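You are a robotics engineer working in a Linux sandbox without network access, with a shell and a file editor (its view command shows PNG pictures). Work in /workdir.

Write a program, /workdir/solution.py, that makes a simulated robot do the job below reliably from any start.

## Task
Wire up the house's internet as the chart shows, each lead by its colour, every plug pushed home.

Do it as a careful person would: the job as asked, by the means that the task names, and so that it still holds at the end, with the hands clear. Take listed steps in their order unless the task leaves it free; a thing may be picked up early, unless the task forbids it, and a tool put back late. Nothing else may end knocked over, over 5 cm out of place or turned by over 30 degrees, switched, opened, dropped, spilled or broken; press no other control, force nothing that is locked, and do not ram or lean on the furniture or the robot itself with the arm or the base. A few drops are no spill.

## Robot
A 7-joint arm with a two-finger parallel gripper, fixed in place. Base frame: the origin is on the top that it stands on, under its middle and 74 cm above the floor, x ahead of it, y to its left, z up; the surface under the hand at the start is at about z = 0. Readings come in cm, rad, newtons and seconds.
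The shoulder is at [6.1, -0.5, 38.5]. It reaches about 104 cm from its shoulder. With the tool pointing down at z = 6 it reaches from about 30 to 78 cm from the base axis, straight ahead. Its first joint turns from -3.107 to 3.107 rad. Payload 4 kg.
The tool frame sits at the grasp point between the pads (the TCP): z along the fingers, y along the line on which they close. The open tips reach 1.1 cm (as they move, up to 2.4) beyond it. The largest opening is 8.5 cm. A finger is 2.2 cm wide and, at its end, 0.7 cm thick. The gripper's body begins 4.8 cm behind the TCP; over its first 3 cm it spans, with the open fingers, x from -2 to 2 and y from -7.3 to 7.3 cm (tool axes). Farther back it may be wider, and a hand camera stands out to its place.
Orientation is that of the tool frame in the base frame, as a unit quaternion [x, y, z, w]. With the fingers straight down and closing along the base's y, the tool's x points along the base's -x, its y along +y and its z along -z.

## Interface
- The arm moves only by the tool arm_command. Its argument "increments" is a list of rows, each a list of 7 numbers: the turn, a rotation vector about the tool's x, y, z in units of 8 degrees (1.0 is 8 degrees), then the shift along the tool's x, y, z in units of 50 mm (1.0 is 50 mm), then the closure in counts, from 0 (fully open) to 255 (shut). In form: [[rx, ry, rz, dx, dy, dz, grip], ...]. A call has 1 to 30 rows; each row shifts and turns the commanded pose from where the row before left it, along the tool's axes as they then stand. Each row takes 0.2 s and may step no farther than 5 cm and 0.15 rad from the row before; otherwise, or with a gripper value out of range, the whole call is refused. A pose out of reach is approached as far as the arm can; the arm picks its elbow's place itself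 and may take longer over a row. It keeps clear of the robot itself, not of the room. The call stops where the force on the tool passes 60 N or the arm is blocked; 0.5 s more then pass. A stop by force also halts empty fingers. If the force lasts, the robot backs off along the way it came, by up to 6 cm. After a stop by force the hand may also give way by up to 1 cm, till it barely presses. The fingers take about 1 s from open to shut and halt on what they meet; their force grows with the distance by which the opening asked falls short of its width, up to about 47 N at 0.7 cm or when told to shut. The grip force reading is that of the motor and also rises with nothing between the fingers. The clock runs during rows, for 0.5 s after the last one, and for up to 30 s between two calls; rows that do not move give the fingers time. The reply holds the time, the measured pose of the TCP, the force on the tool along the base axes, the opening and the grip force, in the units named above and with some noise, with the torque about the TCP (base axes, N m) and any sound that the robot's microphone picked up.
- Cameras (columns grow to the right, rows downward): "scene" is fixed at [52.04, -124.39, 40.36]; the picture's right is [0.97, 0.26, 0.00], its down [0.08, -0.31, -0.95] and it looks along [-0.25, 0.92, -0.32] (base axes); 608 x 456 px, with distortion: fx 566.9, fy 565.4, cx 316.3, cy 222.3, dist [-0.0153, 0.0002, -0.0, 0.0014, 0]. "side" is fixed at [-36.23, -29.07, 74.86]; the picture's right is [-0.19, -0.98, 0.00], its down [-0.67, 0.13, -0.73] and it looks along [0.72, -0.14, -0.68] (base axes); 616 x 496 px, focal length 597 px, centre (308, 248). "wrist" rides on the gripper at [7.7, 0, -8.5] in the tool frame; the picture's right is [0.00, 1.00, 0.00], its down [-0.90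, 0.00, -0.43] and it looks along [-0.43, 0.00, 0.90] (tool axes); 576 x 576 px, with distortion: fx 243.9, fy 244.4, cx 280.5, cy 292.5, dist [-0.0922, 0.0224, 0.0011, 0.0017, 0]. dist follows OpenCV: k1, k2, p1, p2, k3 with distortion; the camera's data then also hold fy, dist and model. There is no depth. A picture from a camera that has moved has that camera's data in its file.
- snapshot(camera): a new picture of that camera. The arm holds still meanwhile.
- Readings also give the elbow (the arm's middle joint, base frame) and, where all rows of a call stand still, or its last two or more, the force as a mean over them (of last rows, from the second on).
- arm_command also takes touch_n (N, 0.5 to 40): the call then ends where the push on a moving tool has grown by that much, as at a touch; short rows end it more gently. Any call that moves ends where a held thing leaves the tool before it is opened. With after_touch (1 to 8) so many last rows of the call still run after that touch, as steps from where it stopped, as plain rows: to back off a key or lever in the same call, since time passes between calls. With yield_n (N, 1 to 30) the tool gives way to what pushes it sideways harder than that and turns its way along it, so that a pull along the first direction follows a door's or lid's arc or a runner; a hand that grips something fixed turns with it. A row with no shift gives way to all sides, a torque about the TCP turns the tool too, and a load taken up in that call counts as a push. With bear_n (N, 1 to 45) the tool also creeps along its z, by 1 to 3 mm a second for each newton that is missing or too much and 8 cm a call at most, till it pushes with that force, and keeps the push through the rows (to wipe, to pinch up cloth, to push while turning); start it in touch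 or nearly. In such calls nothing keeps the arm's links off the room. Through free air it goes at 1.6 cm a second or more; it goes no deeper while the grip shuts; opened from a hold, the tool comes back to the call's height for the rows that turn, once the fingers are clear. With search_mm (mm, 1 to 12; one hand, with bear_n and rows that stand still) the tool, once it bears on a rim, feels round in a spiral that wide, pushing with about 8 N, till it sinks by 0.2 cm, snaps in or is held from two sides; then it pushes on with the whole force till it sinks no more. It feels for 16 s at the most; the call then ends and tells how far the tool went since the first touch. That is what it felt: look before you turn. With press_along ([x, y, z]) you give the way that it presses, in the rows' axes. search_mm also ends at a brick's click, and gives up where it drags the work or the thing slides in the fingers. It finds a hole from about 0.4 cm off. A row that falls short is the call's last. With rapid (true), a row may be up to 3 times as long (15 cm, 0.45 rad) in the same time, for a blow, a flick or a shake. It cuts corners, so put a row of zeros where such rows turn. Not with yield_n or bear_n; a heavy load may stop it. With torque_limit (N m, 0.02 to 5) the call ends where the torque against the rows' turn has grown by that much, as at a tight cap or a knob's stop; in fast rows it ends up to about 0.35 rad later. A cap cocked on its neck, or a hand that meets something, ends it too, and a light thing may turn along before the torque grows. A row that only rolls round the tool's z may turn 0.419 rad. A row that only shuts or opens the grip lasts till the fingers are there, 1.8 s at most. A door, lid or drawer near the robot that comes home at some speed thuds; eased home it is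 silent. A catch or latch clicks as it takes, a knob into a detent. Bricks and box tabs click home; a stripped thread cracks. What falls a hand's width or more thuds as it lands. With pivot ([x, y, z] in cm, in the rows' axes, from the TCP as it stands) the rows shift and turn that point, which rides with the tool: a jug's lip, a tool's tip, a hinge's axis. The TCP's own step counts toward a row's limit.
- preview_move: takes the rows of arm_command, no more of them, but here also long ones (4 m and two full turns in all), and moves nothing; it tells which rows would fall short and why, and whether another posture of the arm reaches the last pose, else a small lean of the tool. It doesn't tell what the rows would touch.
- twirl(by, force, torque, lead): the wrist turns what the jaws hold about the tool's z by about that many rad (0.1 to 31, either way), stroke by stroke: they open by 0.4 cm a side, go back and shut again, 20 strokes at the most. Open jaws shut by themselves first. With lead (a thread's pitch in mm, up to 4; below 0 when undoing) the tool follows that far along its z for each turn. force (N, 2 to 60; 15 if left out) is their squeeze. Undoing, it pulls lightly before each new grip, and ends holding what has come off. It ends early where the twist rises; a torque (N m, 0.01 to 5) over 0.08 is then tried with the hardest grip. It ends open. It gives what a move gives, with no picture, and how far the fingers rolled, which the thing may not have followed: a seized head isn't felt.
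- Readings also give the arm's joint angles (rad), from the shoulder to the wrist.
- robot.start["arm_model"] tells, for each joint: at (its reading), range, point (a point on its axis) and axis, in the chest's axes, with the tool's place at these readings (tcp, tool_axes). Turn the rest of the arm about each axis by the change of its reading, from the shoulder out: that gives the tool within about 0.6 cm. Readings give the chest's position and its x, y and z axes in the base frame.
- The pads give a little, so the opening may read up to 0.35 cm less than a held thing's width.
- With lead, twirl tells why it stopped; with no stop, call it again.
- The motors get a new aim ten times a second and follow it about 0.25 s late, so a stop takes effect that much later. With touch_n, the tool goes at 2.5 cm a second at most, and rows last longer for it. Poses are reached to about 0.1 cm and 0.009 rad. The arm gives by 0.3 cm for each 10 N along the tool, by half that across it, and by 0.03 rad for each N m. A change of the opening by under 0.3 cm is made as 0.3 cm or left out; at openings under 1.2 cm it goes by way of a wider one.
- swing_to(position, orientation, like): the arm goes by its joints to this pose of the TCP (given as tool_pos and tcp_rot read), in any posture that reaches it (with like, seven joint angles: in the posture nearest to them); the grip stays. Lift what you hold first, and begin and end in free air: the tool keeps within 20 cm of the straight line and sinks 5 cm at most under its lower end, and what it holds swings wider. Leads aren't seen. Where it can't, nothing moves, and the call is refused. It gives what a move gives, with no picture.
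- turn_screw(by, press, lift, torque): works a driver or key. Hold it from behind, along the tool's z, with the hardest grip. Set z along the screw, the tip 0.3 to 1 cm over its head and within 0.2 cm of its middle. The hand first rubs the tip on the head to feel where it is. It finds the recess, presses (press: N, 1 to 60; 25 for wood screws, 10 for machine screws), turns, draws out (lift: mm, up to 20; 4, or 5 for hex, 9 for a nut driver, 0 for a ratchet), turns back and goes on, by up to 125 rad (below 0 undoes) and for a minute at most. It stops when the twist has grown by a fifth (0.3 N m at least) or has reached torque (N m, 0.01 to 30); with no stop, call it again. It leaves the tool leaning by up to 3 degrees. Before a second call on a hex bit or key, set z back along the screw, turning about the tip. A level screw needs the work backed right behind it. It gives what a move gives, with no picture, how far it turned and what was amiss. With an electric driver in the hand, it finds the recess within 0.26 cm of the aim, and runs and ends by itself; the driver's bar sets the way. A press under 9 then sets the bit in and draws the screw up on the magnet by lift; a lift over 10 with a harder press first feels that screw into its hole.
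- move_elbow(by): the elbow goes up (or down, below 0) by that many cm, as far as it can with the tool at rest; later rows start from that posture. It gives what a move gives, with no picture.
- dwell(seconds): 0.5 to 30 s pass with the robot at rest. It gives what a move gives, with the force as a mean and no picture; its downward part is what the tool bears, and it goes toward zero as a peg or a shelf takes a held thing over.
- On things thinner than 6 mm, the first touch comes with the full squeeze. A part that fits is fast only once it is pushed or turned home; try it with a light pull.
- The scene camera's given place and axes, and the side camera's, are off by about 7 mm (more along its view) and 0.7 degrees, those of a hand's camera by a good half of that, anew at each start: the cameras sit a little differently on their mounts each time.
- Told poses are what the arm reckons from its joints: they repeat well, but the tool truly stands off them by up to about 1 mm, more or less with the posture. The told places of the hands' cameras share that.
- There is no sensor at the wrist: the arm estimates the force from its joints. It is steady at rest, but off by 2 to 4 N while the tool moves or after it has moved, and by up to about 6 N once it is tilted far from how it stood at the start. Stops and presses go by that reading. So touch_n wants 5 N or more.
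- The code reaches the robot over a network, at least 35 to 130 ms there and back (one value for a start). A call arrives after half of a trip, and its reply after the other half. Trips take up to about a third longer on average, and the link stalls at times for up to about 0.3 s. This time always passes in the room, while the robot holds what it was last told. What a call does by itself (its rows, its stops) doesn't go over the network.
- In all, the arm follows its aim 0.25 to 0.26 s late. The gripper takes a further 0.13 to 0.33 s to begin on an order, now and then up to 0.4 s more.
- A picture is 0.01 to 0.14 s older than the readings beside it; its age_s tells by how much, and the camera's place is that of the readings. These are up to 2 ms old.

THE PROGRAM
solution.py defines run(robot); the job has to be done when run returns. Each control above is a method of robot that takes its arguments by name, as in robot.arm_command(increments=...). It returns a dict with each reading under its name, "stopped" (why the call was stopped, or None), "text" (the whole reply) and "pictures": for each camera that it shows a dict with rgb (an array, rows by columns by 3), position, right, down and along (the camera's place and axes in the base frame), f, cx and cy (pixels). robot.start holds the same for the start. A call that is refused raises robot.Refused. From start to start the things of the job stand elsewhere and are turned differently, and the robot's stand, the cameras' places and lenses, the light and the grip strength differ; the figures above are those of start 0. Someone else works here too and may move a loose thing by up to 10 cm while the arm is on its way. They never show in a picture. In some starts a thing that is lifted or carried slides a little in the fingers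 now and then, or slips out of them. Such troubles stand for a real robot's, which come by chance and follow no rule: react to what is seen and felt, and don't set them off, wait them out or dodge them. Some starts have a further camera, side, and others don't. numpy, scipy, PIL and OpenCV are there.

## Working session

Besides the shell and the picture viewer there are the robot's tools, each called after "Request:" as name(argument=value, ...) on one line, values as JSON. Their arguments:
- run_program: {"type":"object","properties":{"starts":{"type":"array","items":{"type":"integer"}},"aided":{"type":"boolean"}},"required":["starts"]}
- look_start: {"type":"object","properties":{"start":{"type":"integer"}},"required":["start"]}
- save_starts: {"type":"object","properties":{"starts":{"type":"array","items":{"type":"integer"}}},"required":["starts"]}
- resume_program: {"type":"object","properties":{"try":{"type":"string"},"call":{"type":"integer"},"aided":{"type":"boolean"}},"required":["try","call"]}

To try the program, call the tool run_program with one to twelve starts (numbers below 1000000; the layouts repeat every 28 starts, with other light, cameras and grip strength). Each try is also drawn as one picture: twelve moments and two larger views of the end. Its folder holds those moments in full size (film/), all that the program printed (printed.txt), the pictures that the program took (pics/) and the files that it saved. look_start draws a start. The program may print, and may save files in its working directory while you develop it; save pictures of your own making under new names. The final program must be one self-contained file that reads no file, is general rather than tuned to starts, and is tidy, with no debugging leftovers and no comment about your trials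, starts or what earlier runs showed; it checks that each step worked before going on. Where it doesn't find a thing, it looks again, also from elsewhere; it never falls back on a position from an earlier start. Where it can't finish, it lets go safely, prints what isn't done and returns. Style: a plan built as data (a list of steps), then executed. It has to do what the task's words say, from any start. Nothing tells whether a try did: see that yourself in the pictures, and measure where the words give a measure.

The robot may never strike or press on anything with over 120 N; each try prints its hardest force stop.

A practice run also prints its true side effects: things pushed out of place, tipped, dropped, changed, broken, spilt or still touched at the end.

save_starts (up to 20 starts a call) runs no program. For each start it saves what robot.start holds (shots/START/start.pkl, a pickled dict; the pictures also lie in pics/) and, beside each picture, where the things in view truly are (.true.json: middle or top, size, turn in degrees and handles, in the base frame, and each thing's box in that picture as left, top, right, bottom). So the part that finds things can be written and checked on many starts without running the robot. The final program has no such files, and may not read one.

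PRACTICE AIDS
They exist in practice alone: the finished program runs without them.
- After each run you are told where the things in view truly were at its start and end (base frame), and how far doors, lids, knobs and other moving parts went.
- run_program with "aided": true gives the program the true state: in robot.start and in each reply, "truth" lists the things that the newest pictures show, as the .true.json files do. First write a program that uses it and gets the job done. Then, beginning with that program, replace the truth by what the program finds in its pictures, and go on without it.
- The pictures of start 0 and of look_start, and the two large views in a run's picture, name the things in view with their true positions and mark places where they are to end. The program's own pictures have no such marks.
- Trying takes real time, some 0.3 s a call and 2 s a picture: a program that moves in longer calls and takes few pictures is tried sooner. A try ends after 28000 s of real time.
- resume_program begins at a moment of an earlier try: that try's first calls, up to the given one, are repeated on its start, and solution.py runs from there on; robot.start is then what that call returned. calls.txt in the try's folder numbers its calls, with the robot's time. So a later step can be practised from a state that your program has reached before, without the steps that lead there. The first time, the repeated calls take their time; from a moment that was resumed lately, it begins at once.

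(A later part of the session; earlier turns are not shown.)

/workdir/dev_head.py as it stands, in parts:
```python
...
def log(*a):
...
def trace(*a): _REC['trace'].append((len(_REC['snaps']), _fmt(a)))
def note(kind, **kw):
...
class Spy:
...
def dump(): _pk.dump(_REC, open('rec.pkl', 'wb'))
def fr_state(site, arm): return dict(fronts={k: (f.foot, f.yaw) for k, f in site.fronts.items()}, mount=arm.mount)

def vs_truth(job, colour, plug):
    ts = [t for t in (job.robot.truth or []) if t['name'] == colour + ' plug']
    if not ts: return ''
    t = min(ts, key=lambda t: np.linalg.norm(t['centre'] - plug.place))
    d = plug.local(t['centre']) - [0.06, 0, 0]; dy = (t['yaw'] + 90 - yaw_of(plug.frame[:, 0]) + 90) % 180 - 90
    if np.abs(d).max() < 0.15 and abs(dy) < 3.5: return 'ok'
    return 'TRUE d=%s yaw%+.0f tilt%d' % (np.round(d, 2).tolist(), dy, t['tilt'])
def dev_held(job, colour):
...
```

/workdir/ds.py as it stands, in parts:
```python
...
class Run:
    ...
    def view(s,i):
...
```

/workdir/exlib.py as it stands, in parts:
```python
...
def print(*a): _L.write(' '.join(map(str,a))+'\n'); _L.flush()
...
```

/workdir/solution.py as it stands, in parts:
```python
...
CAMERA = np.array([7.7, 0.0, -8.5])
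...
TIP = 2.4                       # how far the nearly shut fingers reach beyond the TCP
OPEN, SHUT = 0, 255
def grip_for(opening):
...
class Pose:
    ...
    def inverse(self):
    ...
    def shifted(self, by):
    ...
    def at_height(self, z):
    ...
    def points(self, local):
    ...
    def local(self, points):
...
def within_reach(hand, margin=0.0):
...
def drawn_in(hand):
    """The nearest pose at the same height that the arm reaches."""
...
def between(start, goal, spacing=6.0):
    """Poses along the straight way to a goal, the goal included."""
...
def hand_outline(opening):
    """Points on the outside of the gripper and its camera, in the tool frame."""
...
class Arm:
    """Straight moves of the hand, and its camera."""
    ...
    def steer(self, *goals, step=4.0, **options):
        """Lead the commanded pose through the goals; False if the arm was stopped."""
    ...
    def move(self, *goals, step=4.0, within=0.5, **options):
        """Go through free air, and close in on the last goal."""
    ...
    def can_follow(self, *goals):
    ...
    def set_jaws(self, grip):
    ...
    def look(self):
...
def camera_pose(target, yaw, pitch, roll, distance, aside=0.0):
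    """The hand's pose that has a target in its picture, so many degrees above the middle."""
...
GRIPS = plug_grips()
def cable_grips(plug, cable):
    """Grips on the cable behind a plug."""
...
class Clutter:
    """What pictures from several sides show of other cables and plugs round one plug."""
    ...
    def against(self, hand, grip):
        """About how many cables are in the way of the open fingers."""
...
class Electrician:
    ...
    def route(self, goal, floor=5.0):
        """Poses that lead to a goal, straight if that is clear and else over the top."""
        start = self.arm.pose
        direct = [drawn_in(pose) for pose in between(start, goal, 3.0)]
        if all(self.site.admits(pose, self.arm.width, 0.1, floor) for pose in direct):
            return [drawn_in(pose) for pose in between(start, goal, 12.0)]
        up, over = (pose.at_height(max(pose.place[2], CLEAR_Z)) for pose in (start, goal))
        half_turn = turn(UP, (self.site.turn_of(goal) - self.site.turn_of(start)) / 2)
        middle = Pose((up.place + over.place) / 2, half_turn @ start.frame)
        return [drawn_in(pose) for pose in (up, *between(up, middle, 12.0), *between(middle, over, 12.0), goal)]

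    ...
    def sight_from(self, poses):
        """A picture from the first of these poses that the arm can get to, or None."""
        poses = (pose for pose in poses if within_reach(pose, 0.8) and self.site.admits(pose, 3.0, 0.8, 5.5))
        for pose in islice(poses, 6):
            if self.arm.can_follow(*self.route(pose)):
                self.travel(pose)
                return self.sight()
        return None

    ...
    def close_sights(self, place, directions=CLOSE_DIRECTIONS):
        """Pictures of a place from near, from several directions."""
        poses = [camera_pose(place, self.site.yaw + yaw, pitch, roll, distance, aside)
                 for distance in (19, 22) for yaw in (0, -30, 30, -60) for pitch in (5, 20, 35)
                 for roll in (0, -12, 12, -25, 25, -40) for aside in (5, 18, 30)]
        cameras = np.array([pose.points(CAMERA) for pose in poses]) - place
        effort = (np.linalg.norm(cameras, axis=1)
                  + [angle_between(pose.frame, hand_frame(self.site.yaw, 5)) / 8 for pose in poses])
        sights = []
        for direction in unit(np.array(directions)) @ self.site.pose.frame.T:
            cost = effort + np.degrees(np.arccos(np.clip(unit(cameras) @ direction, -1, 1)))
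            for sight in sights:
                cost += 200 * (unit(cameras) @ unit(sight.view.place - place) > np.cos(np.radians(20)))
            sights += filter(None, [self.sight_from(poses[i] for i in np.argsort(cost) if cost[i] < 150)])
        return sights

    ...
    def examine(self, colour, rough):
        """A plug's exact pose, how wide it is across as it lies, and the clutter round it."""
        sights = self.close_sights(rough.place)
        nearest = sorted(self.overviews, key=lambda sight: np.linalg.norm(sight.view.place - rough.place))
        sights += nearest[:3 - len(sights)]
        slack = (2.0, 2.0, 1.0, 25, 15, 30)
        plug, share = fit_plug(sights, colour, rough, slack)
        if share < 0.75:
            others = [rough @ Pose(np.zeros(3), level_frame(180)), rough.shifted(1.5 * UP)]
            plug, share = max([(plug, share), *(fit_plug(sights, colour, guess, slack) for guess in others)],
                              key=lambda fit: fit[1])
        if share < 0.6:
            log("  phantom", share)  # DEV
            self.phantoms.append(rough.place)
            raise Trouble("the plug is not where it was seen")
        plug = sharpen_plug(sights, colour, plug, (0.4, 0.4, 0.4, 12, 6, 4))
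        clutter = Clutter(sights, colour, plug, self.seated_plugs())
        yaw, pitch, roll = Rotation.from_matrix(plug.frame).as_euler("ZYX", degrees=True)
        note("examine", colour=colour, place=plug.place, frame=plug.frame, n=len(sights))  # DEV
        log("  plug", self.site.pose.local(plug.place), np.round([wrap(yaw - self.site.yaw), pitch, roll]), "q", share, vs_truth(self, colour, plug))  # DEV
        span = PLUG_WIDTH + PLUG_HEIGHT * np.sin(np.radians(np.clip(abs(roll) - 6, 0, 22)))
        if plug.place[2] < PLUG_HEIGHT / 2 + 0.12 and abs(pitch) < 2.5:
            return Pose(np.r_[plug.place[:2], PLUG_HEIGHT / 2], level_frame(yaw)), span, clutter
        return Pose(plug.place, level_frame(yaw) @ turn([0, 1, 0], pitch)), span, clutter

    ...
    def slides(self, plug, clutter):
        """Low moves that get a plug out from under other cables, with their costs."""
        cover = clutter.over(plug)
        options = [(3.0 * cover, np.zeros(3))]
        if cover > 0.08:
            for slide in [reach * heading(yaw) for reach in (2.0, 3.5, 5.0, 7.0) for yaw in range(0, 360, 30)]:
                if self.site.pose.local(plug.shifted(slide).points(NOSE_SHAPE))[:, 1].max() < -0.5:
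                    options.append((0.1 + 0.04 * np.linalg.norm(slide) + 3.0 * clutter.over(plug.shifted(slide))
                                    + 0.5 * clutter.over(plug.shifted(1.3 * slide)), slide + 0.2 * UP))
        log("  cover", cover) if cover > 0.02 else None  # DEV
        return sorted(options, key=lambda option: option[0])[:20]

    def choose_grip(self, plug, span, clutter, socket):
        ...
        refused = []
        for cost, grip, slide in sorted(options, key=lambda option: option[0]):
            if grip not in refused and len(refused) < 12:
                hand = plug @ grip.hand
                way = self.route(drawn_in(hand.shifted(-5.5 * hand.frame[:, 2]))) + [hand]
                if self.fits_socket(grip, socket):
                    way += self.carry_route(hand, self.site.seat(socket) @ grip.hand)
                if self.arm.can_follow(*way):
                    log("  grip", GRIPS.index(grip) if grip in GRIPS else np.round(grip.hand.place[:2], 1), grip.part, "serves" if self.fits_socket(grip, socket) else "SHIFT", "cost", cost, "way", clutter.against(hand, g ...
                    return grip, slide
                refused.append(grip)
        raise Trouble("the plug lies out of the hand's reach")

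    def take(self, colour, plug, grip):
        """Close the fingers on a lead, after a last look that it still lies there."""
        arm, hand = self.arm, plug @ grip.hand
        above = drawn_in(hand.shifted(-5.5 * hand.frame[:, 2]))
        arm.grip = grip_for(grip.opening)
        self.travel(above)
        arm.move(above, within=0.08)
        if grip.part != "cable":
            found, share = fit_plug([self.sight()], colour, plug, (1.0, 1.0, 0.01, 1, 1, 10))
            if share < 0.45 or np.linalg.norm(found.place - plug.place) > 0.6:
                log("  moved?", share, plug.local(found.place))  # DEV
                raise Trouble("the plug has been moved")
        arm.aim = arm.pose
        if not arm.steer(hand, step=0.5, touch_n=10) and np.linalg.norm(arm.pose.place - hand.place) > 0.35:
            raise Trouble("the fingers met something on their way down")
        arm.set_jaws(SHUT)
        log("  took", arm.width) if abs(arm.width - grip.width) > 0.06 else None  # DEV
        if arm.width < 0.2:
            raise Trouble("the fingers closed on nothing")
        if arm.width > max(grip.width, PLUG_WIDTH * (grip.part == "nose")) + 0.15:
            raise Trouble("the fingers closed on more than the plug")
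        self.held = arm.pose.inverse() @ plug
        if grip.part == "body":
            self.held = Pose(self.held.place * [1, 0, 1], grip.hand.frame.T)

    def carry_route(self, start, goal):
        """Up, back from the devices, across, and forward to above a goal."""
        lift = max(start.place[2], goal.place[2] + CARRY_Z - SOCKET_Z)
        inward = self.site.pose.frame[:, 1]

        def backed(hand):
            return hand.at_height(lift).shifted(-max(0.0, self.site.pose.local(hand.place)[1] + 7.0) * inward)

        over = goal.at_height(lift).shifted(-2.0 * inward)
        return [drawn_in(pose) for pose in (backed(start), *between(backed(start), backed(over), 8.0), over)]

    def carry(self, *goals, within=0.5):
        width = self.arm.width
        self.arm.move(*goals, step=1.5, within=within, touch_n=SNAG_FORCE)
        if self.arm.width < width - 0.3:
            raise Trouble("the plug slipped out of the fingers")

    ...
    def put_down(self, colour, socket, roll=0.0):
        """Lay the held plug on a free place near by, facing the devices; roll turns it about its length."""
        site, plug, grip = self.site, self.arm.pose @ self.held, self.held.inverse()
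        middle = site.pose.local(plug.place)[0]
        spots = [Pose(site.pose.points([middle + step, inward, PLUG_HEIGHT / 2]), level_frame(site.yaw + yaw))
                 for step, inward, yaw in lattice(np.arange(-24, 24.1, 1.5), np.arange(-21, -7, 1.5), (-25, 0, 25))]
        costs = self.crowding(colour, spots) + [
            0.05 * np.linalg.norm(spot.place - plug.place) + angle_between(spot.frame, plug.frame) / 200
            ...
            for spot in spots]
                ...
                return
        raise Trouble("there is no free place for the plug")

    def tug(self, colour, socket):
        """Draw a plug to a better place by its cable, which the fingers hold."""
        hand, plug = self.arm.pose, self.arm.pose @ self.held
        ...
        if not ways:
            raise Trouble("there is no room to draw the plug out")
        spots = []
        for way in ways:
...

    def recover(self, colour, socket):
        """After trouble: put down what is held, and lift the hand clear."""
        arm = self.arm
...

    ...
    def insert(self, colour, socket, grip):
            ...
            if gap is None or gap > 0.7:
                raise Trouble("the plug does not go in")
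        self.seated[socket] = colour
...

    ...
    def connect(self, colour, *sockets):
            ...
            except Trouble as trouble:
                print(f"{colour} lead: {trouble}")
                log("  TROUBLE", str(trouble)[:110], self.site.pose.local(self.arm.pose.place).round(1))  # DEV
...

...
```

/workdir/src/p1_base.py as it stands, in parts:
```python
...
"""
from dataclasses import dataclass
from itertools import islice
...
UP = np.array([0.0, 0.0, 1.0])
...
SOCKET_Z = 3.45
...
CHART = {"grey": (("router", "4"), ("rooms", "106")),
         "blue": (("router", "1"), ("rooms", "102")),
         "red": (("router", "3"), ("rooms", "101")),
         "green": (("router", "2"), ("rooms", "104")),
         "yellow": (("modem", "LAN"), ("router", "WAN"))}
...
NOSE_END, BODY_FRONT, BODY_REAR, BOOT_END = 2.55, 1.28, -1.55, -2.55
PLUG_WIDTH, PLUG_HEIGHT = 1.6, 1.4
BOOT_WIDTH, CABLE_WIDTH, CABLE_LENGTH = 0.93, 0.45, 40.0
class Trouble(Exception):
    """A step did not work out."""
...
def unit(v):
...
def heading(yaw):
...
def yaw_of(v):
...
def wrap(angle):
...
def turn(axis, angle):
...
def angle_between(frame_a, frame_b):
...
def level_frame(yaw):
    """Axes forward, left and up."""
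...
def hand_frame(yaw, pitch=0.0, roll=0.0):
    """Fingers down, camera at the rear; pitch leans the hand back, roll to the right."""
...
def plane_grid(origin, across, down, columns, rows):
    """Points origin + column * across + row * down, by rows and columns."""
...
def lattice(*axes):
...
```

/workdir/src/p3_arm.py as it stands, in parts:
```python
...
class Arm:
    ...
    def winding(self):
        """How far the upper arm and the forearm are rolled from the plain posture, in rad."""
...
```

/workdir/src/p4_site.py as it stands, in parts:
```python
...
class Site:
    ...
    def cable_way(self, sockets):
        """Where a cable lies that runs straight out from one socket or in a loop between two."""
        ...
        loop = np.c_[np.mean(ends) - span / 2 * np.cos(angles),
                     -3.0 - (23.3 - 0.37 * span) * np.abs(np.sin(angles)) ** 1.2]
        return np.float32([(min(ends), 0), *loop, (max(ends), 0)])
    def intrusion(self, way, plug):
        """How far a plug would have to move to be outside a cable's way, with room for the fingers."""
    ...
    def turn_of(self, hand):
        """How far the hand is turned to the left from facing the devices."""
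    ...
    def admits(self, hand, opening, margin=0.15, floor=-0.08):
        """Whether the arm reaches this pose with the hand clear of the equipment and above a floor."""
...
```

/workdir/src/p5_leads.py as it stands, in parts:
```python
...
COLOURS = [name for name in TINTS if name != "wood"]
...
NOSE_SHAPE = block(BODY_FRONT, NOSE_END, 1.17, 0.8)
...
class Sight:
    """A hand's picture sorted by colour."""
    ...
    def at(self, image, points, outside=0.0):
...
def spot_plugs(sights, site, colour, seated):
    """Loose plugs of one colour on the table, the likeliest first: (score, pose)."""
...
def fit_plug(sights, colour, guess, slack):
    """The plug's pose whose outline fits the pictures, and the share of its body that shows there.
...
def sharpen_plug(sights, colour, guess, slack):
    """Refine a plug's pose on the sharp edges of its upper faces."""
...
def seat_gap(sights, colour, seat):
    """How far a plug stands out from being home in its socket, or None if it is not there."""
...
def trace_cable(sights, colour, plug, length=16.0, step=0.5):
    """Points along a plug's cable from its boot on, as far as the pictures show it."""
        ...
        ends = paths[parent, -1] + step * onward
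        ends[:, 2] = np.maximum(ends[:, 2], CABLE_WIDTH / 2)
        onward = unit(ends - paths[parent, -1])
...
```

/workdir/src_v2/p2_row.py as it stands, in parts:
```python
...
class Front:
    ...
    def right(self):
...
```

View /workdir/tmp/a.png

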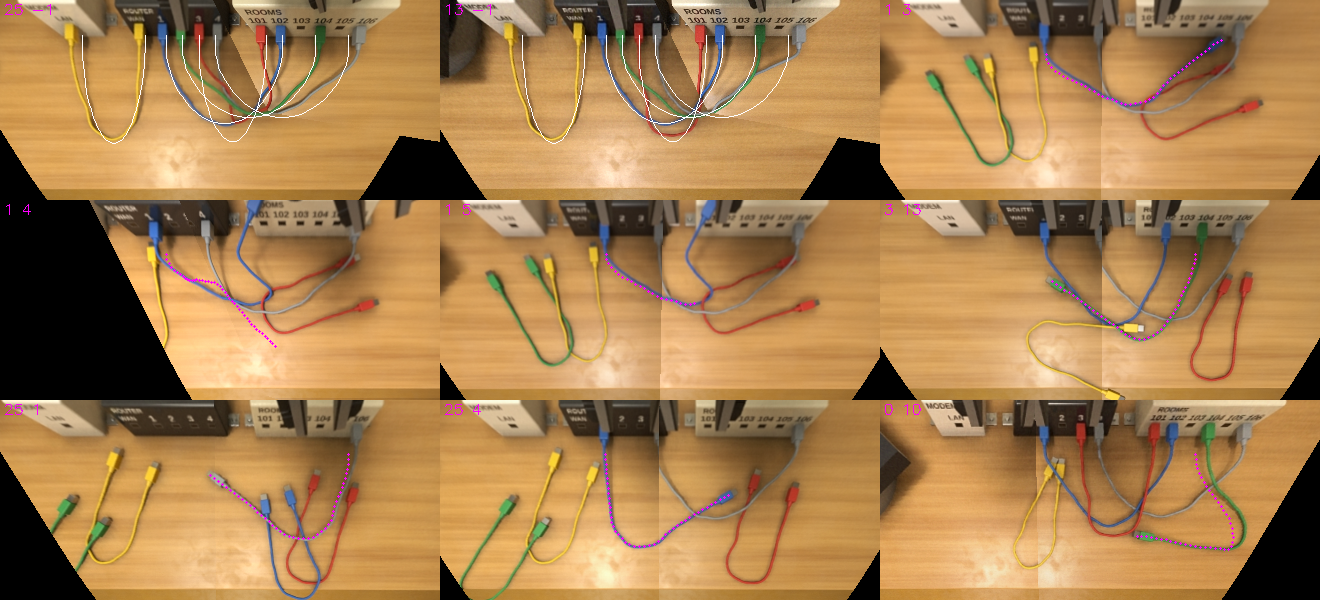

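```bash
cd /workdir
sed -i 's/np.abs(np.sin(angles)) \*\* 1.2\]/np.abs(np.sin(angles)) ** (0.75 + span \/ 28)]/' src/p4_site.py
sed -i 's/ends\[:, 2\] = np.maximum(ends\[:, 2\], CABLE_WIDTH \/ 2)/ends[:, 2] = np.clip(ends[:, 2], CABLE_WIDTH \/ 2, 9.0)/' src/p5_leads.py
cat > src/p7_job.py <<'E'
# ------------------------------------------------------------------ looking round

CLEAR_Z = 15.0                  # of the TCP: above the devices
OVERVIEW_STATIONS = (-24, -11, 2, 15, 28, 40)
# Directions from a plug to the camera, in the site's axes.
CLOSE_DIRECTIONS = [(0.45, -0.55, 1.0), (0.0, 0.0, 1.0), (-0.45, -0.55, 1.0)]
CLEAR_SCORE = 0.68              # of a plug that shows plainly


@dataclass
class End:
    """A loose end of a lead."""
    colour: str
    socket: tuple       # where it is to go
    plug: Pose
    mate: np.ndarray    # where the lead's other plug is
    shows: bool         # whether the plug was seen, or only the cable that leads to it

    @property
    def side(self):
        """-1 for the lead's left end, 1 for its right."""
        return 2 * CHART[self.colour].index(self.socket) - 1


class Lookout:
    """Takes the hand's camera over the table and finds the loose ends of the leads."""

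    def __init__(self, arm, site):
        self.arm, self.site = arm, site
        self.seated = {}        # socket: colour
        self.last_seen = {}     # colour: place along the row
        self.overviews = {}     # station: sight, since anything was last touched
        self.phantoms = []      # places where a plug seemed to be, and was not

    def seated_plugs(self, colour=None):
        return [self.site.seat(socket) for socket, name in self.seated.items() if colour in (None, name)]

    def empty_sockets(self, colour):
        return [socket for socket in CHART[colour] if socket not in self.seated]

    def route(self, goal, floor=5.0):
        """Poses that lead to a goal, straight if that is clear and else over the top."""
        start = self.arm.pose
        direct = [drawn_in(pose) for pose in between(start, goal, 3.0)]
        if all(self.site.admits(pose, self.arm.width, 0.1, floor) for pose in direct):
            return [drawn_in(pose) for pose in between(start, goal, 12.0)]
        up, over = (pose.at_height(max(pose.place[2], CLEAR_Z)) for pose in (start, goal))
        half_turn = turn(UP, (self.site.turn_of(goal) - self.site.turn_of(start)) / 2)
        middle = Pose((up.place + over.place) / 2, half_turn @ start.frame)
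        return [drawn_in(pose) for pose in (up, *between(up, middle, 12.0), *between(middle, over, 12.0), goal)]

    def unwind(self, limit):
        """Go high over the table and take up the plain posture, if the arm has drifted far from it."""
        arm = self.arm
        if arm.winding() > limit:
            log("  unwind", arm.joints)  # DEV
            high = self.site.hand(np.clip(self.site.along(arm.pose.place), -5, 15), -20, 34)
            arm.move(drawn_in(arm.pose.at_height(max(arm.pose.place[2], CLEAR_Z))),
                     drawn_in(Pose(high.place, arm.pose.frame)), within=4.0)
            arm.unwind(high)

    def sight(self):
        return Sight(self.arm.look(), self.arm.pose, max(self.arm.width, 1.0), self.site)

    def sight_from(self, poses):
        """A picture from the first of these poses that the arm can get to, or None."""
        poses = (pose for pose in poses if within_reach(pose, 0.8) and self.site.admits(pose, 3.0, 0.8, 5.5))
        for pose in islice(poses, 6):
            if self.arm.can_follow(*self.route(pose)):
                self.arm.move(*self.route(pose), within=1.0)
                return self.sight()
        return None

    def overview(self, along, inward=-13.0):
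        """Add a picture from high above the station next to this place."""
        station = min(OVERVIEW_STATIONS, key=lambda station: abs(station - along)), inward
        if station not in self.overviews:
            self.arm.grip = grip_for(2.7)
            self.unwind(1.0)
            target = self.site.pose.points([*station, 0])
            sight = self.sight_from(camera_pose(target, self.site.yaw + yaw, 3, roll, 35, 14)
                                    for roll in (0, -15, 15, -30, -40) for yaw in (0, -25))
            if sight:
                self.overviews[station] = sight

    def close_sights(self, place, directions=CLOSE_DIRECTIONS):
        """Pictures of a place from near, from several directions."""
        poses = [camera_pose(place, self.site.yaw + yaw, pitch, roll, distance, aside)
                 for distance in (19, 22) for yaw in (0, -30, 30, -60) for pitch in (5, 20, 35)
                 for roll in (0, -12, 12, -25, 25, -40) for aside in (5, 18, 30)]
        cameras = np.array([pose.points(CAMERA) for pose in poses]) - place
        effort = (np.linalg.norm(cameras, axis=1)
                  + [angle_between(pose.frame, hand_frame(self.site.yaw, 5)) / 8 for pose in poses])
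        sights = []
        for direction in unit(np.array(directions)) @ self.site.pose.frame.T:
            cost = effort + np.degrees(np.arccos(np.clip(unit(cameras) @ direction, -1, 1)))
            for sight in sights:
                cost += 200 * (unit(cameras) @ unit(sight.view.place - place) > np.cos(np.radians(20)))
            sights += filter(None, [self.sight_from(poses[i] for i in np.argsort(cost) if cost[i] < 150)])
        return sights

    def plugs_in_view(self, colour, least_score):
        """The loose plugs of a colour that the overviews show, the likeliest first."""
        found = spot_plugs(self.overviews.values(), self.site, colour, self.seated_plugs())
        return [plug for score, plug in found if score > least_score
                and all(np.linalg.norm(plug.place - place) > 2.0 for place in self.phantoms)]

    def far_end(self, colour, plug, least_length):
        """About where a lead's other plug lies, by following the cable from this one; or None."""
        cable = trace_cable(list(self.overviews.values()), colour, plug, CABLE_LENGTH + 2.0)
        log("  traced", len(cable) / 2, self.site.pose.local(cable[-1]))  # DEV
        if np.linalg.norm(np.diff(cable, axis=0), axis=1).sum() < least_length:
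            return None
        near = [other for other in self.plugs_in_view(colour, 0.5) if np.linalg.norm(other.place - cable[-1]) < 2.5]
        return near[0] if near else Pose(cable[-1], level_frame(yaw_of(cable[-1] - cable[-5])))

    def loose_ends(self, colour):
        """A lead's loose ends by their sockets; it looks from more places till it has them all."""
        sockets, anchors = self.empty_sockets(colour), self.seated_plugs(colour)
        stations = sorted(OVERVIEW_STATIONS, key=lambda along: abs(along - self.last_seen.get(colour, 0)))
        for count, station in enumerate([(along, inward) for inward in (-13, -26) for along in stations], 1):
            self.overview(*station)
            if count < 2 or not self.overviews:
                continue
            plugs = self.plugs_in_view(colour, CLEAR_SCORE if count < 6 else 0.55)[:len(sockets)]
            shown = len(plugs)
            if count >= 3 and len(plugs + anchors) == 1:
                plugs += filter(None, [self.far_end(colour, (plugs + anchors)[0], 34.0 if count < 6 else 10.0)])
            if len(plugs) == len(sockets):
                break
        else:
            raise Trouble("its loose plugs are not to be seen")
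        first, second = plugs + anchors
        rightness = (first.local(second.place)[1] - second.local(first.place)[1]
                     + 0.3 * (self.site.along(first.place) - self.site.along(second.place)))
        self.last_seen[colour] = np.mean([self.site.along(plug.place) for plug in plugs])
        log("  ends", count, [np.round(self.site.pose.local(p.place)[:2]).tolist() for p in plugs], "" if shown == len(plugs) else "TRACED")  # DEV
        return {socket: End(colour, socket, plug, mate.place, i < shown) for i, (socket, plug, mate) in
                enumerate(zip(sockets[::-1] if rightness > 0 else sockets, plugs, (second, first)))}

    def examine(self, end):
        """Find a plug's exact pose; gives the least opening that fits over it, and the clutter round it."""
        colour, rough = end.colour, end.plug
        sights = self.close_sights(rough.place)
        nearest = sorted(self.overviews.values(), key=lambda sight: np.linalg.norm(sight.view.place - rough.place))
        sights += nearest[:3 - len(sights)]
        slack = (2.0, 2.0, 1.0, 25, 15, 30)
        plug, share = fit_plug(sights, colour, rough, slack)
        if share < 0.75:
            others = [rough @ Pose(np.zeros(3), level_frame(180)), rough.shifted(1.5 * UP)]
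            plug, share = max([(plug, share), *(fit_plug(sights, colour, guess, slack) for guess in others)],
                              key=lambda fit: fit[1])
        if share < 0.6:
            log("  phantom", share)  # DEV
            if end.shows:
                self.phantoms.append(rough.place)
                raise Trouble("the plug is not where it was seen")
            return None, Clutter(sights, colour, rough, self.seated_plugs())
        plug = sharpen_plug(sights, colour, plug, (0.4, 0.4, 0.4, 12, 6, 4))
        yaw, pitch, roll = Rotation.from_matrix(plug.frame).as_euler("ZYX", degrees=True)
        note("examine", colour=colour, place=plug.place, frame=plug.frame, n=len(sights))  # DEV
        log("  plug", self.site.pose.local(plug.place).round(1), np.round([wrap(yaw - self.site.yaw), pitch, roll]), "q", share, vs_truth(self.arm, colour, plug))  # DEV
        end.plug, end.shows = Pose(plug.place, level_frame(yaw) @ turn([0, 1, 0], pitch)), True
        if plug.place[2] < PLUG_HEIGHT / 2 + 0.12 and abs(pitch) < 2.5:
            end.plug = Pose(np.r_[plug.place[:2], PLUG_HEIGHT / 2], level_frame(yaw))
        opening = PLUG_WIDTH + 0.35 + PLUG_HEIGHT * np.sin(np.radians(np.clip(abs(roll) - 6, 0, 22)))
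        return opening, Clutter(sights, colour, plug, self.seated_plugs())

    def crowding(self, end, cable, spots):
        """For poses of a plug on the table, the share of the room round it that other things take."""
        cell, corner = 0.4, np.array([-50.0, -36.0])
        grid = self.site.pose.points(plane_grid(np.r_[corner, 0], cell * heading(90), cell * heading(0),
                                                range(100), range(275)))
        own = np.r_[end.plug.points([(2, 0, 0), (0, 0, 0), (-1.5, 0, 0)]), cable]
        apart = np.linalg.norm(grid[:, :, None, :2] - own[:, :2], axis=3).min(axis=2) > 2.0
        layers = np.ones((5, *apart.shape))
        for sight in self.overviews.values():
            others = sight.fingers + sum(sight.colour[name] for name in COLOURS if name != end.colour)
            unseen = np.linalg.norm((grid - sight.view.place)[..., :2], axis=2) > 26.0
            for layer, z in zip(layers, (0.3, 1.0, 1.7, 2.4, 3.1)):
                np.minimum(layer, unseen + sight.at(others, grid + z * UP, 1.0)
                           + apart * sight.at(sight.colour[end.colour], grid + z * UP), out=layer)
        patch = lattice(np.arange(-4, 2.6, cell), np.arange(-2.6, 2.7, cell), [0.0])
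        cells = (self.site.pose.local([spot.points(patch) for spot in spots])[..., :2] - corner) / cell
        return ndimage.map_coordinates(layers.max(axis=0), np.moveaxis(cells, -1, 0), order=0, cval=1.0).mean(axis=1)


E
cat > src/p8_work.py <<'E'
# ------------------------------------------------------------------ doing the work

CARRY_Z = 7.0                   # of a carried plug: above the plugs and cables in place
SNAG_FORCE = 12.0
PUSH_FORCES = (36.0, 44.0, 52.0, 52.0)      # the most for the first push and for each further one
HOME_GAP = 0.22
ATTEMPTS = 8
# Where to try for a socket's mouth: to the left and up from where it was measured.
PROBES = [(0, 0), (0.16, 0), (-0.16, 0), (0, 0.28), (0, -0.28), (0.16, 0.28), (-0.16, 0.28),
          (0.32, 0), (-0.32, 0), (0, 0.55), (0.16, -0.28), (-0.16, -0.28)]
NO_SLIDE = np.zeros(3)


class Electrician:
    """Takes up plugs, and lays them aside or pushes them home."""

    def __init__(self, robot):
        self.robot = robot
        self.arm = Arm(robot)
        self.site = self.lookout = None
        self.seated = {}        # socket: colour
        self.inspected = False
        self.held = None        # the plug's pose in the tool frame
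        self.tried = []         # grips used on the plug in work

    # -- taking a plug

    def inserting_grips(self, socket):
        """The grips with which the hand can push a plug into this socket."""
        seat = self.site.seat(socket)
        return [grip for grip in GRIPS if grip.inserts and all(
            self.site.admits(plug @ grip.hand, grip.width + 0.6)
            for plug in (seat, seat.shifted(3.5 * UP - 2.0 * seat.frame[:, 0])))]

    def slides(self, plug, clutter):
        """Low moves that get a plug out from under other cables, with their costs."""
        cover = clutter.over(plug)
        options = [(3.0 * cover, NO_SLIDE)]
        if cover > 0.08:
            for slide in [reach * heading(yaw) for reach in (2.0, 3.5, 5.0, 7.0) for yaw in range(0, 360, 30)]:
                there = plug.shifted(slide)
                if self.site.inward(there.points(NOSE_SHAPE)).max() < -0.5:
                    options.append((0.1 + 0.04 * np.linalg.norm(slide) + 3.0 * clutter.over(there)
                                    + 0.5 * clutter.against(there @ GRIPS[0].hand, GRIPS[0]), slide + 0.2 * UP))
        log("  cover", cover) if cover > 0.05 else None  # DEV
        return sorted(options, key=lambda option: option[0])[:20]

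    def choose_grip(self, end, opening, clutter, wanted):
        """The best grip on a lead as it lies, if possible one of those wanted, and a low move to make first."""
        plug, grips = end.plug, []
        for grip in (GRIPS if end.shows else []) + cable_grips(plug, clutter.cable):
            hand = plug @ grip.hand
            if self.site.admits(hand, grip.opening) and (grip.part != "body" or grip.opening > opening):
                cost = (grip.cost + 4.0 * clutter.against(hand, grip) + 1.6 * (grip not in wanted)
                        + 1.5 * (self.site.inward(hand.place) > -0.5)
                        + sum(0.5 * (earlier is grip) + 0.25 * (earlier.part == grip.part) for earlier in self.tried))
                grips.append((cost, grip))
        slides, options = self.slides(plug, clutter), []
        for cost, grip in sorted(grips, key=lambda option: option[0])[:25]:
            hand = plug @ grip.hand
            for extra, slide in [(0.0, NO_SLIDE)] if grip.part == "cable" else slides:
                if slide.any():
                    if not self.site.admits(hand.shifted(slide), grip.opening):
                        continue
                    extra += 0.8 * max(clutter.against(hand.shifted(share * slide), grip) for share in (0.35, 0.7, 1))
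                options.append((cost + extra, grip, slide))
        refused = []
        for cost, grip, slide in sorted(options, key=lambda option: option[0]):
            if grip not in refused and len(refused) < 12:
                hand = plug @ grip.hand
                way = self.lookout.route(drawn_in(hand.shifted(-5.5 * hand.frame[:, 2]))) + [hand]
                if grip in wanted:
                    way += self.carry_route(hand, self.site.seat(end.socket) @ grip.hand)
                if self.arm.can_follow(*way):
                    log("  grip", GRIPS.index(grip) if grip in GRIPS else np.round(grip.hand.place[:2], 1), grip.part, "in" if grip in wanted else "SHIFT", "cost", cost, "way", clutter.against(hand, grip), "slide %s" % np.round(slide @ self.site.pose.frame, 1)[:2] if slide.any() else "", "refused %d" % len(refused) if refused else "")  # DEV
                    return grip, slide
                refused.append(grip)
        raise Trouble("the plug lies out of the hand's reach")

    def take(self, colour, plug, grip):
        """Close the fingers on a lead, after a last look that it still lies there."""
        arm, hand = self.arm, plug @ grip.hand
        above = drawn_in(hand.shifted(-5.5 * hand.frame[:, 2]))
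        arm.grip = grip_for(grip.opening)
        arm.move(*self.lookout.route(above))
        arm.move(above, within=0.08)
        if grip.part != "cable":
            found, share = fit_plug([self.lookout.sight()], colour, plug, (1.0, 1.0, 0.01, 1, 1, 10))
            if share < 0.45 or np.any(np.abs(plug.local(found.place)) > (0.9, 0.5, 1.0)):
                log("  moved?", share, plug.local(found.place))  # DEV
                raise Trouble("the plug has been moved")
        arm.aim = arm.pose
        if not arm.steer(hand, step=0.5, touch_n=10) and np.linalg.norm(arm.pose.place - hand.place) > 0.35:
            raise Trouble("the fingers met something on their way down")
        arm.set_jaws(SHUT)
        log("  took", arm.width) if abs(arm.width - grip.width) > 0.08 else None  # DEV
        if arm.width < 0.2:
            raise Trouble("the fingers closed on nothing")
        if arm.width > max(grip.width, PLUG_WIDTH * (grip.part == "nose")) + (0.15 if grip.inserts else 0.3):
            raise Trouble("the fingers closed on more than the plug")
        if grip.part == "body":
            self.held = Pose((arm.pose.inverse() @ plug).place * [1, 0, 1], grip.hand.frame.T)
        elif grip.part != "cable":
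            self.held = arm.pose.inverse() @ plug

    def carry_route(self, start, goal):
        """Up, back from the devices, across, and forward to above a goal."""
        lift = max(start.place[2], goal.place[2] + CARRY_Z - SOCKET_Z)
        inward = self.site.pose.frame[:, 1]

        def backed(hand):
            return hand.at_height(lift).shifted(-max(0.0, self.site.inward(hand.place) + 7.0) * inward)

        over = goal.at_height(lift).shifted(-2.0 * inward)
        return [drawn_in(pose) for pose in (backed(start), *between(backed(start), backed(over), 8.0), over)]

    def carry(self, *goals, within=0.5):
        width = self.arm.width
        self.arm.move(*goals, step=1.5, within=within, touch_n=SNAG_FORCE)
        if self.arm.width < width - 0.3:
            raise Trouble("the plug slipped out of the fingers")

    def let_go(self):
        """Open the fingers as far as there is room, draw them off, and make sure that nothing stays between."""
        arm = self.arm
        arm.steer(arm.pose, step=1.0)
        wide = grip_for(min(arm.width + 2.2, 4.0))
        arm.set_jaws(wide if self.site.inward(arm.pose.place) < -7.0 else grip_for(max(arm.width + 0.7, 1.6)))
        self.held = None
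        away = arm.pose.shifted(-2.5 * arm.pose.frame[:, 2])
        arm.move(drawn_in(away), drawn_in(away.at_height(max(away.place[2], 7.5))), step=1.5, within=1.0)
        if arm.grip != wide:
            arm.set_jaws(wide)
        arm.move(drawn_in(arm.pose.at_height(max(arm.pose.place[2], 11.0))), step=1.5, within=1.0)

    def lower(self, hand=None):
        """Let what is held down till it rests, at this pose or straight below, and let go."""
        arm = self.arm
        hand = hand or arm.pose.shifted((0.4 - arm.pose.points(hand_outline(2.4))[:, 2].min()) * UP)
        arm.aim = arm.pose
        arm.steer(drawn_in(hand), step=0.5, touch_n=7)
        self.let_go()

    # -- moving a plug to a better place

    def spot_costs(self, end, cable, spots, ways):
        """For poses of a plug on the table, how bad each is for taking it up again and for the cables to come."""
        places = np.array([spot.place for spot in spots])
        along, inward = self.site.along(places), self.site.inward(places)
        turned = np.abs([wrap(yaw_of(spot.frame[:, 0]) - self.site.yaw) for spot in spots])
        slack = 24.0 if len(self.lookout.empty_sockets(end.colour)) == 2 else 30.0
        excesses = [(0.15, inward + 11), (0.1, -21 - inward), (0.5, -24 - inward), (0.02, turned - 25),
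                    (0.2, np.linalg.norm(places - end.mate, axis=1) - slack),
                    (0.3, 5 - end.side * (along - self.site.along(end.mate)))]
        excesses += [(0.5, [self.site.intrusion(way, spot) + 2.0 for spot in spots]) for way in ways]
        return (12 * self.lookout.crowding(end, cable, spots)
                + 0.01 * np.linalg.norm(places - self.site.seat(end.socket).place, axis=1)
                + sum(weight * np.clip(excess, 0, None) for weight, excess in excesses))

    def is_handy(self, spot, grips):
        """Whether a plug that lies so can be taken with one of these grips."""
        return any(within_reach(spot @ grip.hand, 2.0) and self.site.admits(spot @ grip.hand, grip.opening, 0.5)
                   for grip in grips)

    def put_down(self, end, cable, ways=(), roll=0.0):
        """Lay the held plug on a free place near by, turned to face the devices; roll turns it about its length."""
        site, arm = self.site, self.arm
        plug, grip = arm.pose @ self.held, self.held.inverse()
        facing = wrap(yaw_of(plug.frame[:, 0]) - site.yaw)
        yaws = [-25, 0, 25, *(np.sign(facing) * yaw for yaw in (50, 75, 100, 125) if yaw < abs(facing))]
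        spots = [Pose(site.pose.points([site.along(plug.place) + step, inward, PLUG_HEIGHT / 2]),
                      level_frame(site.yaw + yaw))
                 for step, inward, yaw in lattice(np.arange(-24, 24.1, 1.5), np.arange(-25.5, -7, 1.5), yaws)]
        costs = self.spot_costs(end, cable, spots, ways) + [
            0.05 * np.linalg.norm(spot.place - plug.place) + angle_between(spot.frame, plug.frame) / 200
            for spot in spots]

        def options():
            grips = self.inserting_grips(end.socket)
            for i in np.argsort(costs):
                hand = spots[i] @ Pose(np.zeros(3), turn([1, 0, 0], roll)) @ grip
                hand = hand.shifted(max(0.1, 0.1 - hand.points(hand_outline(arm.width + 1.5))[:, 2].min()) * UP)
                if (within_reach(hand, 1.0) and site.admits(hand, 2.4, 0.5)
                        and abs(site.turn_of(hand) - site.turn_of(arm.pose)) < 160):
                    yield costs[i] + 1.5 * (not self.is_handy(spots[i], grips)), hand

        for cost, hand in sorted(islice(options(), 200), key=lambda option: option[0])[:40:4]:
            way = self.carry_route(arm.pose, hand.shifted(2.0 * site.pose.frame[:, 1] + 1.5 * UP))
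            if arm.can_follow(*way, hand):
                log("  spot", site.pose.local((hand @ self.held).place)[:2].round(1), round(wrap(yaw_of((hand @ self.held).frame[:, 0]) - site.yaw)), "c", cost)  # DEV
                self.carry(*way)
                self.lower(hand)
                return
        raise Trouble("there is no free place for the plug")

    def tug(self, end, cable, ways):
        """Draw a plug to a better place by its cable, which the fingers hold."""
        hand, plug = self.arm.pose, end.plug
        rope = (hand.place - plug.place) * [1, 1, 0]
        goals, spots = [], []
        for pull in [reach * heading(yaw_of(rope) + bend) for reach in (5, 8, 11, 14) for bend in range(-75, 76, 15)]:
            trail = rope
            for _ in range(20):
                trail = np.linalg.norm(rope) * unit(trail + pull / 20)
            goal = Pose(hand.place + pull, turn(UP, wrap(yaw_of(trail) - yaw_of(rope))) @ hand.frame)
            if self.site.admits(goal, 2.0, 2.0):
                goals.append(goal)
                spots.append(Pose(goal.place - trail, level_frame(yaw_of(-trail))).at_height(PLUG_HEIGHT / 2))
        if not goals:
            raise Trouble("there is no room to draw the plug out")
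        grips = self.inserting_grips(end.socket)
        costs = self.spot_costs(end, cable, spots, ways) + [
            0.03 * np.linalg.norm(goal.place - hand.place) + 0.3 * max(0, 5 - np.linalg.norm(spot.place - plug.place))
            + 1.5 * (not self.is_handy(spot, grips)) + 0.2 * max(0, -28 - self.site.inward(goal.place))
            for goal, spot in zip(goals, spots)]
        goal = goals[np.argmin(costs)]
        log("  tug", ((goal.place - hand.place) @ self.site.pose.frame)[:2].round(), "to", self.site.pose.local(spots[np.argmin(costs)].place)[:2].round(), "c", costs.min())  # DEV
        self.carry(*(drawn_in(pose.at_height(max(hand.place[2], TIP + 2.0))) for pose in (hand, goal)))
        self.lower()

    def recover(self, end):
        """After trouble: put down what is held, and lift the hand clear."""
        arm = self.arm
        arm.steer(arm.pose, step=1.0)
        if arm.grip != SHUT or arm.width < 0.2:
            self.let_go()
            return
        if self.held is not None:
            plug = arm.pose @ self.held
            back = np.clip(self.site.inward(plug.place) + 4.0, 0, 3.0)
            arm.steer(drawn_in(arm.pose.shifted(-back * self.site.pose.frame[:, 1])), step=0.5, touch_n=30)
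            if back > 0 and plug.place[2] > 2.0:
                with suppress(Trouble):
                    self.put_down(end, np.zeros((0, 3)))
                    return
        self.lower()

    # -- pushing a plug home

    def push(self, touch, inward, most):
        """Push straight on, step by step, till the plug snaps home or sticks; how deep it got."""
        arm = self.arm
        while True:
            arm.steer(arm.aim.shifted(0.6 * inward), step=0.2)
            depth, force = (arm.pose.place - touch.place) @ inward, -arm.force @ inward
            trace("push", (arm.pose.place - touch.place) @ self.site.pose.frame, arm.force @ self.site.pose.frame, arm.width)  # DEV
            if (arm.heard_snap or arm.stopped or depth > 2.0
                    or force > np.interp(depth, (0.15, 0.5, 0.6), (10.0, 19.0, most))):
                log("  push", round(depth, 2), round(force), "snap" * arm.heard_snap) if not arm.heard_snap or most > 40 else None  # DEV
                return depth

    def insert(self, end):
        """Bring the held plug to its socket, feel for the mouth, and push it in."""
        arm, seat = self.arm, self.site.seat(end.socket)
        inward, home = seat.frame[:, 0], seat @ self.held.inverse()
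        self.carry(*self.carry_route(arm.pose, home), within=0.1)
        dev_held(self, end.colour)  # DEV
        arm.heard_snap = False
        for left, up in PROBES:
            touch = home.shifted(seat.frame @ [BODY_FRONT - NOSE_END, left, up])
            self.carry(touch.shifted(-0.6 * inward), within=0.04)
            arm.steer(touch.shifted(0.4 * inward), step=0.2)
            if self.push(touch, inward, PUSH_FORCES[0]) > 0.55 or arm.heard_snap:
                log("  probe", left, up) if left or up else None  # DEV
                self.let_go()
                self.seated[end.socket] = end.colour
                if not arm.heard_snap:
                    self.secure(end.socket)
                return
            arm.steer(touch.shifted(-0.6 * inward), step=0.4)
        raise Trouble("the plug does not go in")

    def secure(self, socket):
        """Take a new hold of a plug that has not snapped home, and push it again."""
        arm, colour, seat = self.arm, self.seated.pop(socket), self.site.seat(socket)
        inward = seat.frame[:, 0]
        grip = min((grip for grip in self.inserting_grips(socket) if grip.opening < 2.5), key=lambda grip: grip.cost)
        arm.heard_snap = False
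        for most in PUSH_FORCES[1:]:
            gap = seat_gap(self.lookout.close_sights(seat.place, CLOSE_DIRECTIONS[::2]), colour, seat)
            log("  secure", gap, vs_truth(arm, colour, seat))  # DEV
            if gap is None:
                raise Trouble("the plug has not stayed in its socket")
            self.seated[socket] = colour
            if gap <= HOME_GAP and most > PUSH_FORCES[1]:
                return
            self.lookout.unwind(1.5)
            self.take(colour, seat.shifted(-gap * inward), grip)
            arm.aim, self.held = arm.pose, None
            self.push(arm.pose.shifted((gap + BODY_FRONT - NOSE_END) * inward), inward, most)
            self.let_go()
            if arm.heard_snap:
                return
            del self.seated[socket]
        self.seated[socket] = colour

    # -- one attempt on a loose end

    def work_on(self, end, ways):
        """Lay a plug outside these ways; with none, put it in its socket, or else where that can be done."""
        opening, clutter = self.lookout.examine(end)
        self.lookout.unwind(1.5)
        wanted = [] if ways else self.inserting_grips(end.socket)
        grip, slide = self.choose_grip(end, opening, clutter, wanted)
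        self.tried.append(grip)
        self.take(end.colour, end.plug, grip)
        if self.arm.width < CABLE_WIDTH + 0.1 or self.held is None:
            self.held = None
            self.tug(end, clutter.cable, ways)
            return
        if slide.any():
            self.carry(self.arm.pose.shifted(slide))
        if grip.part == "body" and abs(self.arm.width - PLUG_HEIGHT) < 0.08:
            self.put_down(end, clutter.cable, ways, roll=50 * (-1) ** len(self.tried))
        elif grip in wanted and abs(self.arm.width - grip.width) < 0.1:
            self.insert(end)
        elif slide.any() and not ways:
            self.lower(self.arm.pose.shifted(-slide[2] * UP))
        else:
            self.put_down(end, clutter.cable, ways)

    def attempt(self, colour, pick, ways=()):
        """Work on the loose end that pick chooses from a lead's, and get over any trouble."""
        end = None
        log(colour, "t", round(self.robot.last["t"]), "snap", len(_REC["snaps"]), "call", self.robot.n, "ASIDE" * bool(ways))  # DEV
        try:
            end = pick(self.lookout.loose_ends(colour))
            log("  for", end.socket[1])  # DEV
            self.inspected = False
            self.work_on(end, ways)
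        except (Trouble, self.robot.Refused) as trouble:
            print(f"{colour} lead: {trouble}")
            log("  TROUBLE", str(trouble)[:90], self.site.pose.local(self.arm.pose.place).round(1))  # DEV
            with suppress(Trouble):
                self.recover(end)
        self.lookout.overviews.clear()
        dump()  # DEV

    # -- the steps of the plan

    def survey(self):
        """Measure the sockets, and see where each lead lies."""
        self.site = survey(self.robot, self.arm)
        note("site", **fr_state(self.site, self.arm))  # DEV
        lookout = self.lookout = Lookout(self.arm, self.site)
        self.seated = lookout.seated
        for along in (28, 15, 2, -11, -24):
            lookout.overview(along)
        for colour in CHART:
            places = [plug.place for plug in lookout.plugs_in_view(colour, 0.5)[:2]]
            if places:
                lookout.last_seen[colour] = self.site.along(np.mean(places, axis=0))

    def make_way(self, colour, *sockets):
        """Lay aside the loose plugs that this lead would cover or fence in when it is in these sockets."""
        site, lookout = self.site, self.lookout
        if all(socket in self.seated for socket in sockets):
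            return
        way = site.cable_way([socket for socket in CHART[colour] if socket in sockets or socket in self.seated])
        moved, self.tried, lookout.phantoms = [], [], []
        while True:
            for along in np.linspace(way[:, 0].min() - 6, way[:, 0].max() + 6, 4):
                lookout.overview(along)
            found = [(site.intrusion(way, plug), name, plug) for name in CHART
                     if name != colour and moved.count(name) < 4
                     for plug in lookout.plugs_in_view(name, CLEAR_SCORE)[:len(lookout.empty_sockets(name))]]
            depth, name, plug = max(found, key=lambda find: find[0], default=(0.0, None, None))
            if depth <= 0:
                return
            moved.append(name)
            lookout.last_seen[name] = site.along(plug.place)
            earlier = [other for other in list(CHART)[:list(CHART).index(name)] if lookout.empty_sockets(other)]
            self.attempt(name, lambda ends: min(ends.values(), key=lambda end: np.linalg.norm(end.plug.place - plug.place)),
                         [way] + [site.cable_way(CHART[other]) for other in earlier])

    def uncross(self, colour, socket):
        """Lay a lead's other plug to its own side of this socket, so that the lead will not cross itself."""
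        seat, (other,) = self.site.seat(socket), set(CHART[colour]) - {socket}
        self.tried, self.lookout.phantoms = [], []
        for _ in range(3):
            if len(self.lookout.empty_sockets(colour)) < 2:
                return
            with suppress(Trouble):
                end = self.lookout.loose_ends(colour)[other]
                if end.side * (self.site.along(end.plug.place) - self.site.along(seat.place)) > 2.5:
                    return
                earlier = list(CHART)[:list(CHART).index(colour)]
                self.attempt(colour, lambda ends: replace(ends[other], mate=seat.place),
                             [self.site.cable_way([socket])] + [self.site.cable_way(CHART[name]) for name in earlier])

    def connect(self, colour, *sockets):
        """Plug a lead into these sockets, in this order if it can be done."""
        attempts, self.tried, self.lookout.phantoms = 0, [], []
        while attempts < ATTEMPTS and (empty := [socket for socket in sockets if socket not in self.seated]):
            socket = empty[attempts // 4 % len(empty)]
            self.attempt(colour, lambda ends: ends[socket])
            attempts += 1
            if socket in self.seated:
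                attempts, self.tried, self.lookout.phantoms = 0, [], []
                self.lookout.last_seen[colour] += np.clip(
                    self.site.along(self.site.seat(socket).place) - self.lookout.last_seen[colour], -8, 8)

    def inspect(self):
        """Look at every plug that should be in, and press home those that stand out."""
        if self.inspected:
            return
        self.inspected, sights, looked_at = True, [], None
        self.lookout.unwind(1.0)
        for socket in sorted(self.seated, key=lambda socket: self.site.along(self.site.seat(socket).place)):
            colour, seat = self.seated[socket], self.site.seat(socket)
            if not sights or np.linalg.norm(seat.place - looked_at) > 6.0:
                looked_at = seat.place + 3.0 * self.site.pose.frame[:, 0]
                sights = self.lookout.close_sights(looked_at, CLOSE_DIRECTIONS[::2])
            gap = seat_gap(sights, colour, seat)
            note("gap", colour=colour, socket=socket, n=len(sights))  # DEV
            log("  inspect", colour, socket[1], gap, vs_truth(self.arm, colour, seat))  # DEV
            if gap is None or gap > HOME_GAP:
                self.inspected, sights = False, []
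                try:
                    self.secure(socket)
                except Trouble as trouble:
                    print(f"{colour} lead: {trouble}")
                    self.let_go()

    def finish(self):
        """Leave the hand empty and high, and tell what is not done."""
        with suppress(Trouble, self.robot.Refused):
            if self.lookout:
                if self.arm.grip == SHUT:
                    self.lower()
                self.arm.move(*self.lookout.route(self.site.hand(5, -16, 27)), within=3.0)
                self.arm.look()  # DEV
        missing = [f"{colour} lead into {' '.join(socket)}" for colour, sockets in CHART.items()
                   for socket in sockets if socket not in self.seated]
        if missing:
            print("Not done:", "; ".join(missing))
        elif not self.inspected:
            print("All ten plugs are in, but not all of them could be seen to be home.")
        else:
            print("All ten plugs are home.")


E
cat > src/p9_plan.py <<'E'
# ------------------------------------------------------------------ the plan

def build_plan():
    """The steps of the job, each an action with its arguments.

    A cable that lies under another one snags, so the way is cleared before each lead is laid.
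    The two ends that have only a short way go in first, which keeps their leads from being
    dragged about.  The later rounds do only what the inspection has found amiss.
    """
    early = [("yellow", ("router", "WAN")), ("blue", ("rooms", "102"))]
    leads = [("grey", ("rooms", "106"), ("router", "4")),
             ("blue", ("router", "1"), ("rooms", "102")),
             ("red", ("router", "3"), ("rooms", "101")),
             ("green", ("rooms", "104"), ("router", "2")),
             ("yellow", ("modem", "LAN"), ("router", "WAN"))]
    anchoring = [(action, *end) for end in early
                 for action in (Electrician.uncross, Electrician.make_way, Electrician.connect)]
    wiring = [(action, *lead) for lead in leads for action in (Electrician.make_way, Electrician.connect)]
    return [(Electrician.survey,), *anchoring, *3 * [*wiring, (Electrician.inspect,)]]


def run(robot):
    robot = Spy(robot)  # DEV
    job = Electrician(robot)
    for action, *arguments in build_plan():
        try:
            action(job, *arguments)
        except (Trouble, robot.Refused) as trouble:
            print(f"{action.__name__}: {trouble}")
            log("STEP FAILED", action.__name__, trouble)  # DEV
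            if job.site is None:
                break
        except Exception:  # DEV
            import traceback; log("FATAL", traceback.format_exc()); break  # DEV
    job.finish()
    log("END seated", len(job.seated), job.inspected, "t", robot.last["t"], "snaps", len(_REC["snaps"])); dump()  # DEV
E
sed -i 's/^from dataclasses import dataclass$/from contextlib import suppress\nfrom dataclasses import dataclass, replace/' src/p1_base.py
sed -i 's/^def vs_truth(job, colour, plug):/def vs_truth(job, colour, plug):/' dev_head.py
: > body.py; ./build.sh; python -m pyflakes solution.py 2>&1 | head; grep -n "Sight\b\|def adjust" src/p2_row.py | head -3; git -C /workdir status 2>&1 | head -1
```

```text
python3.13: No module named pyflakes
179:def adjust(views, fronts, mount, reach):
bash: line 785: git: command not found
```

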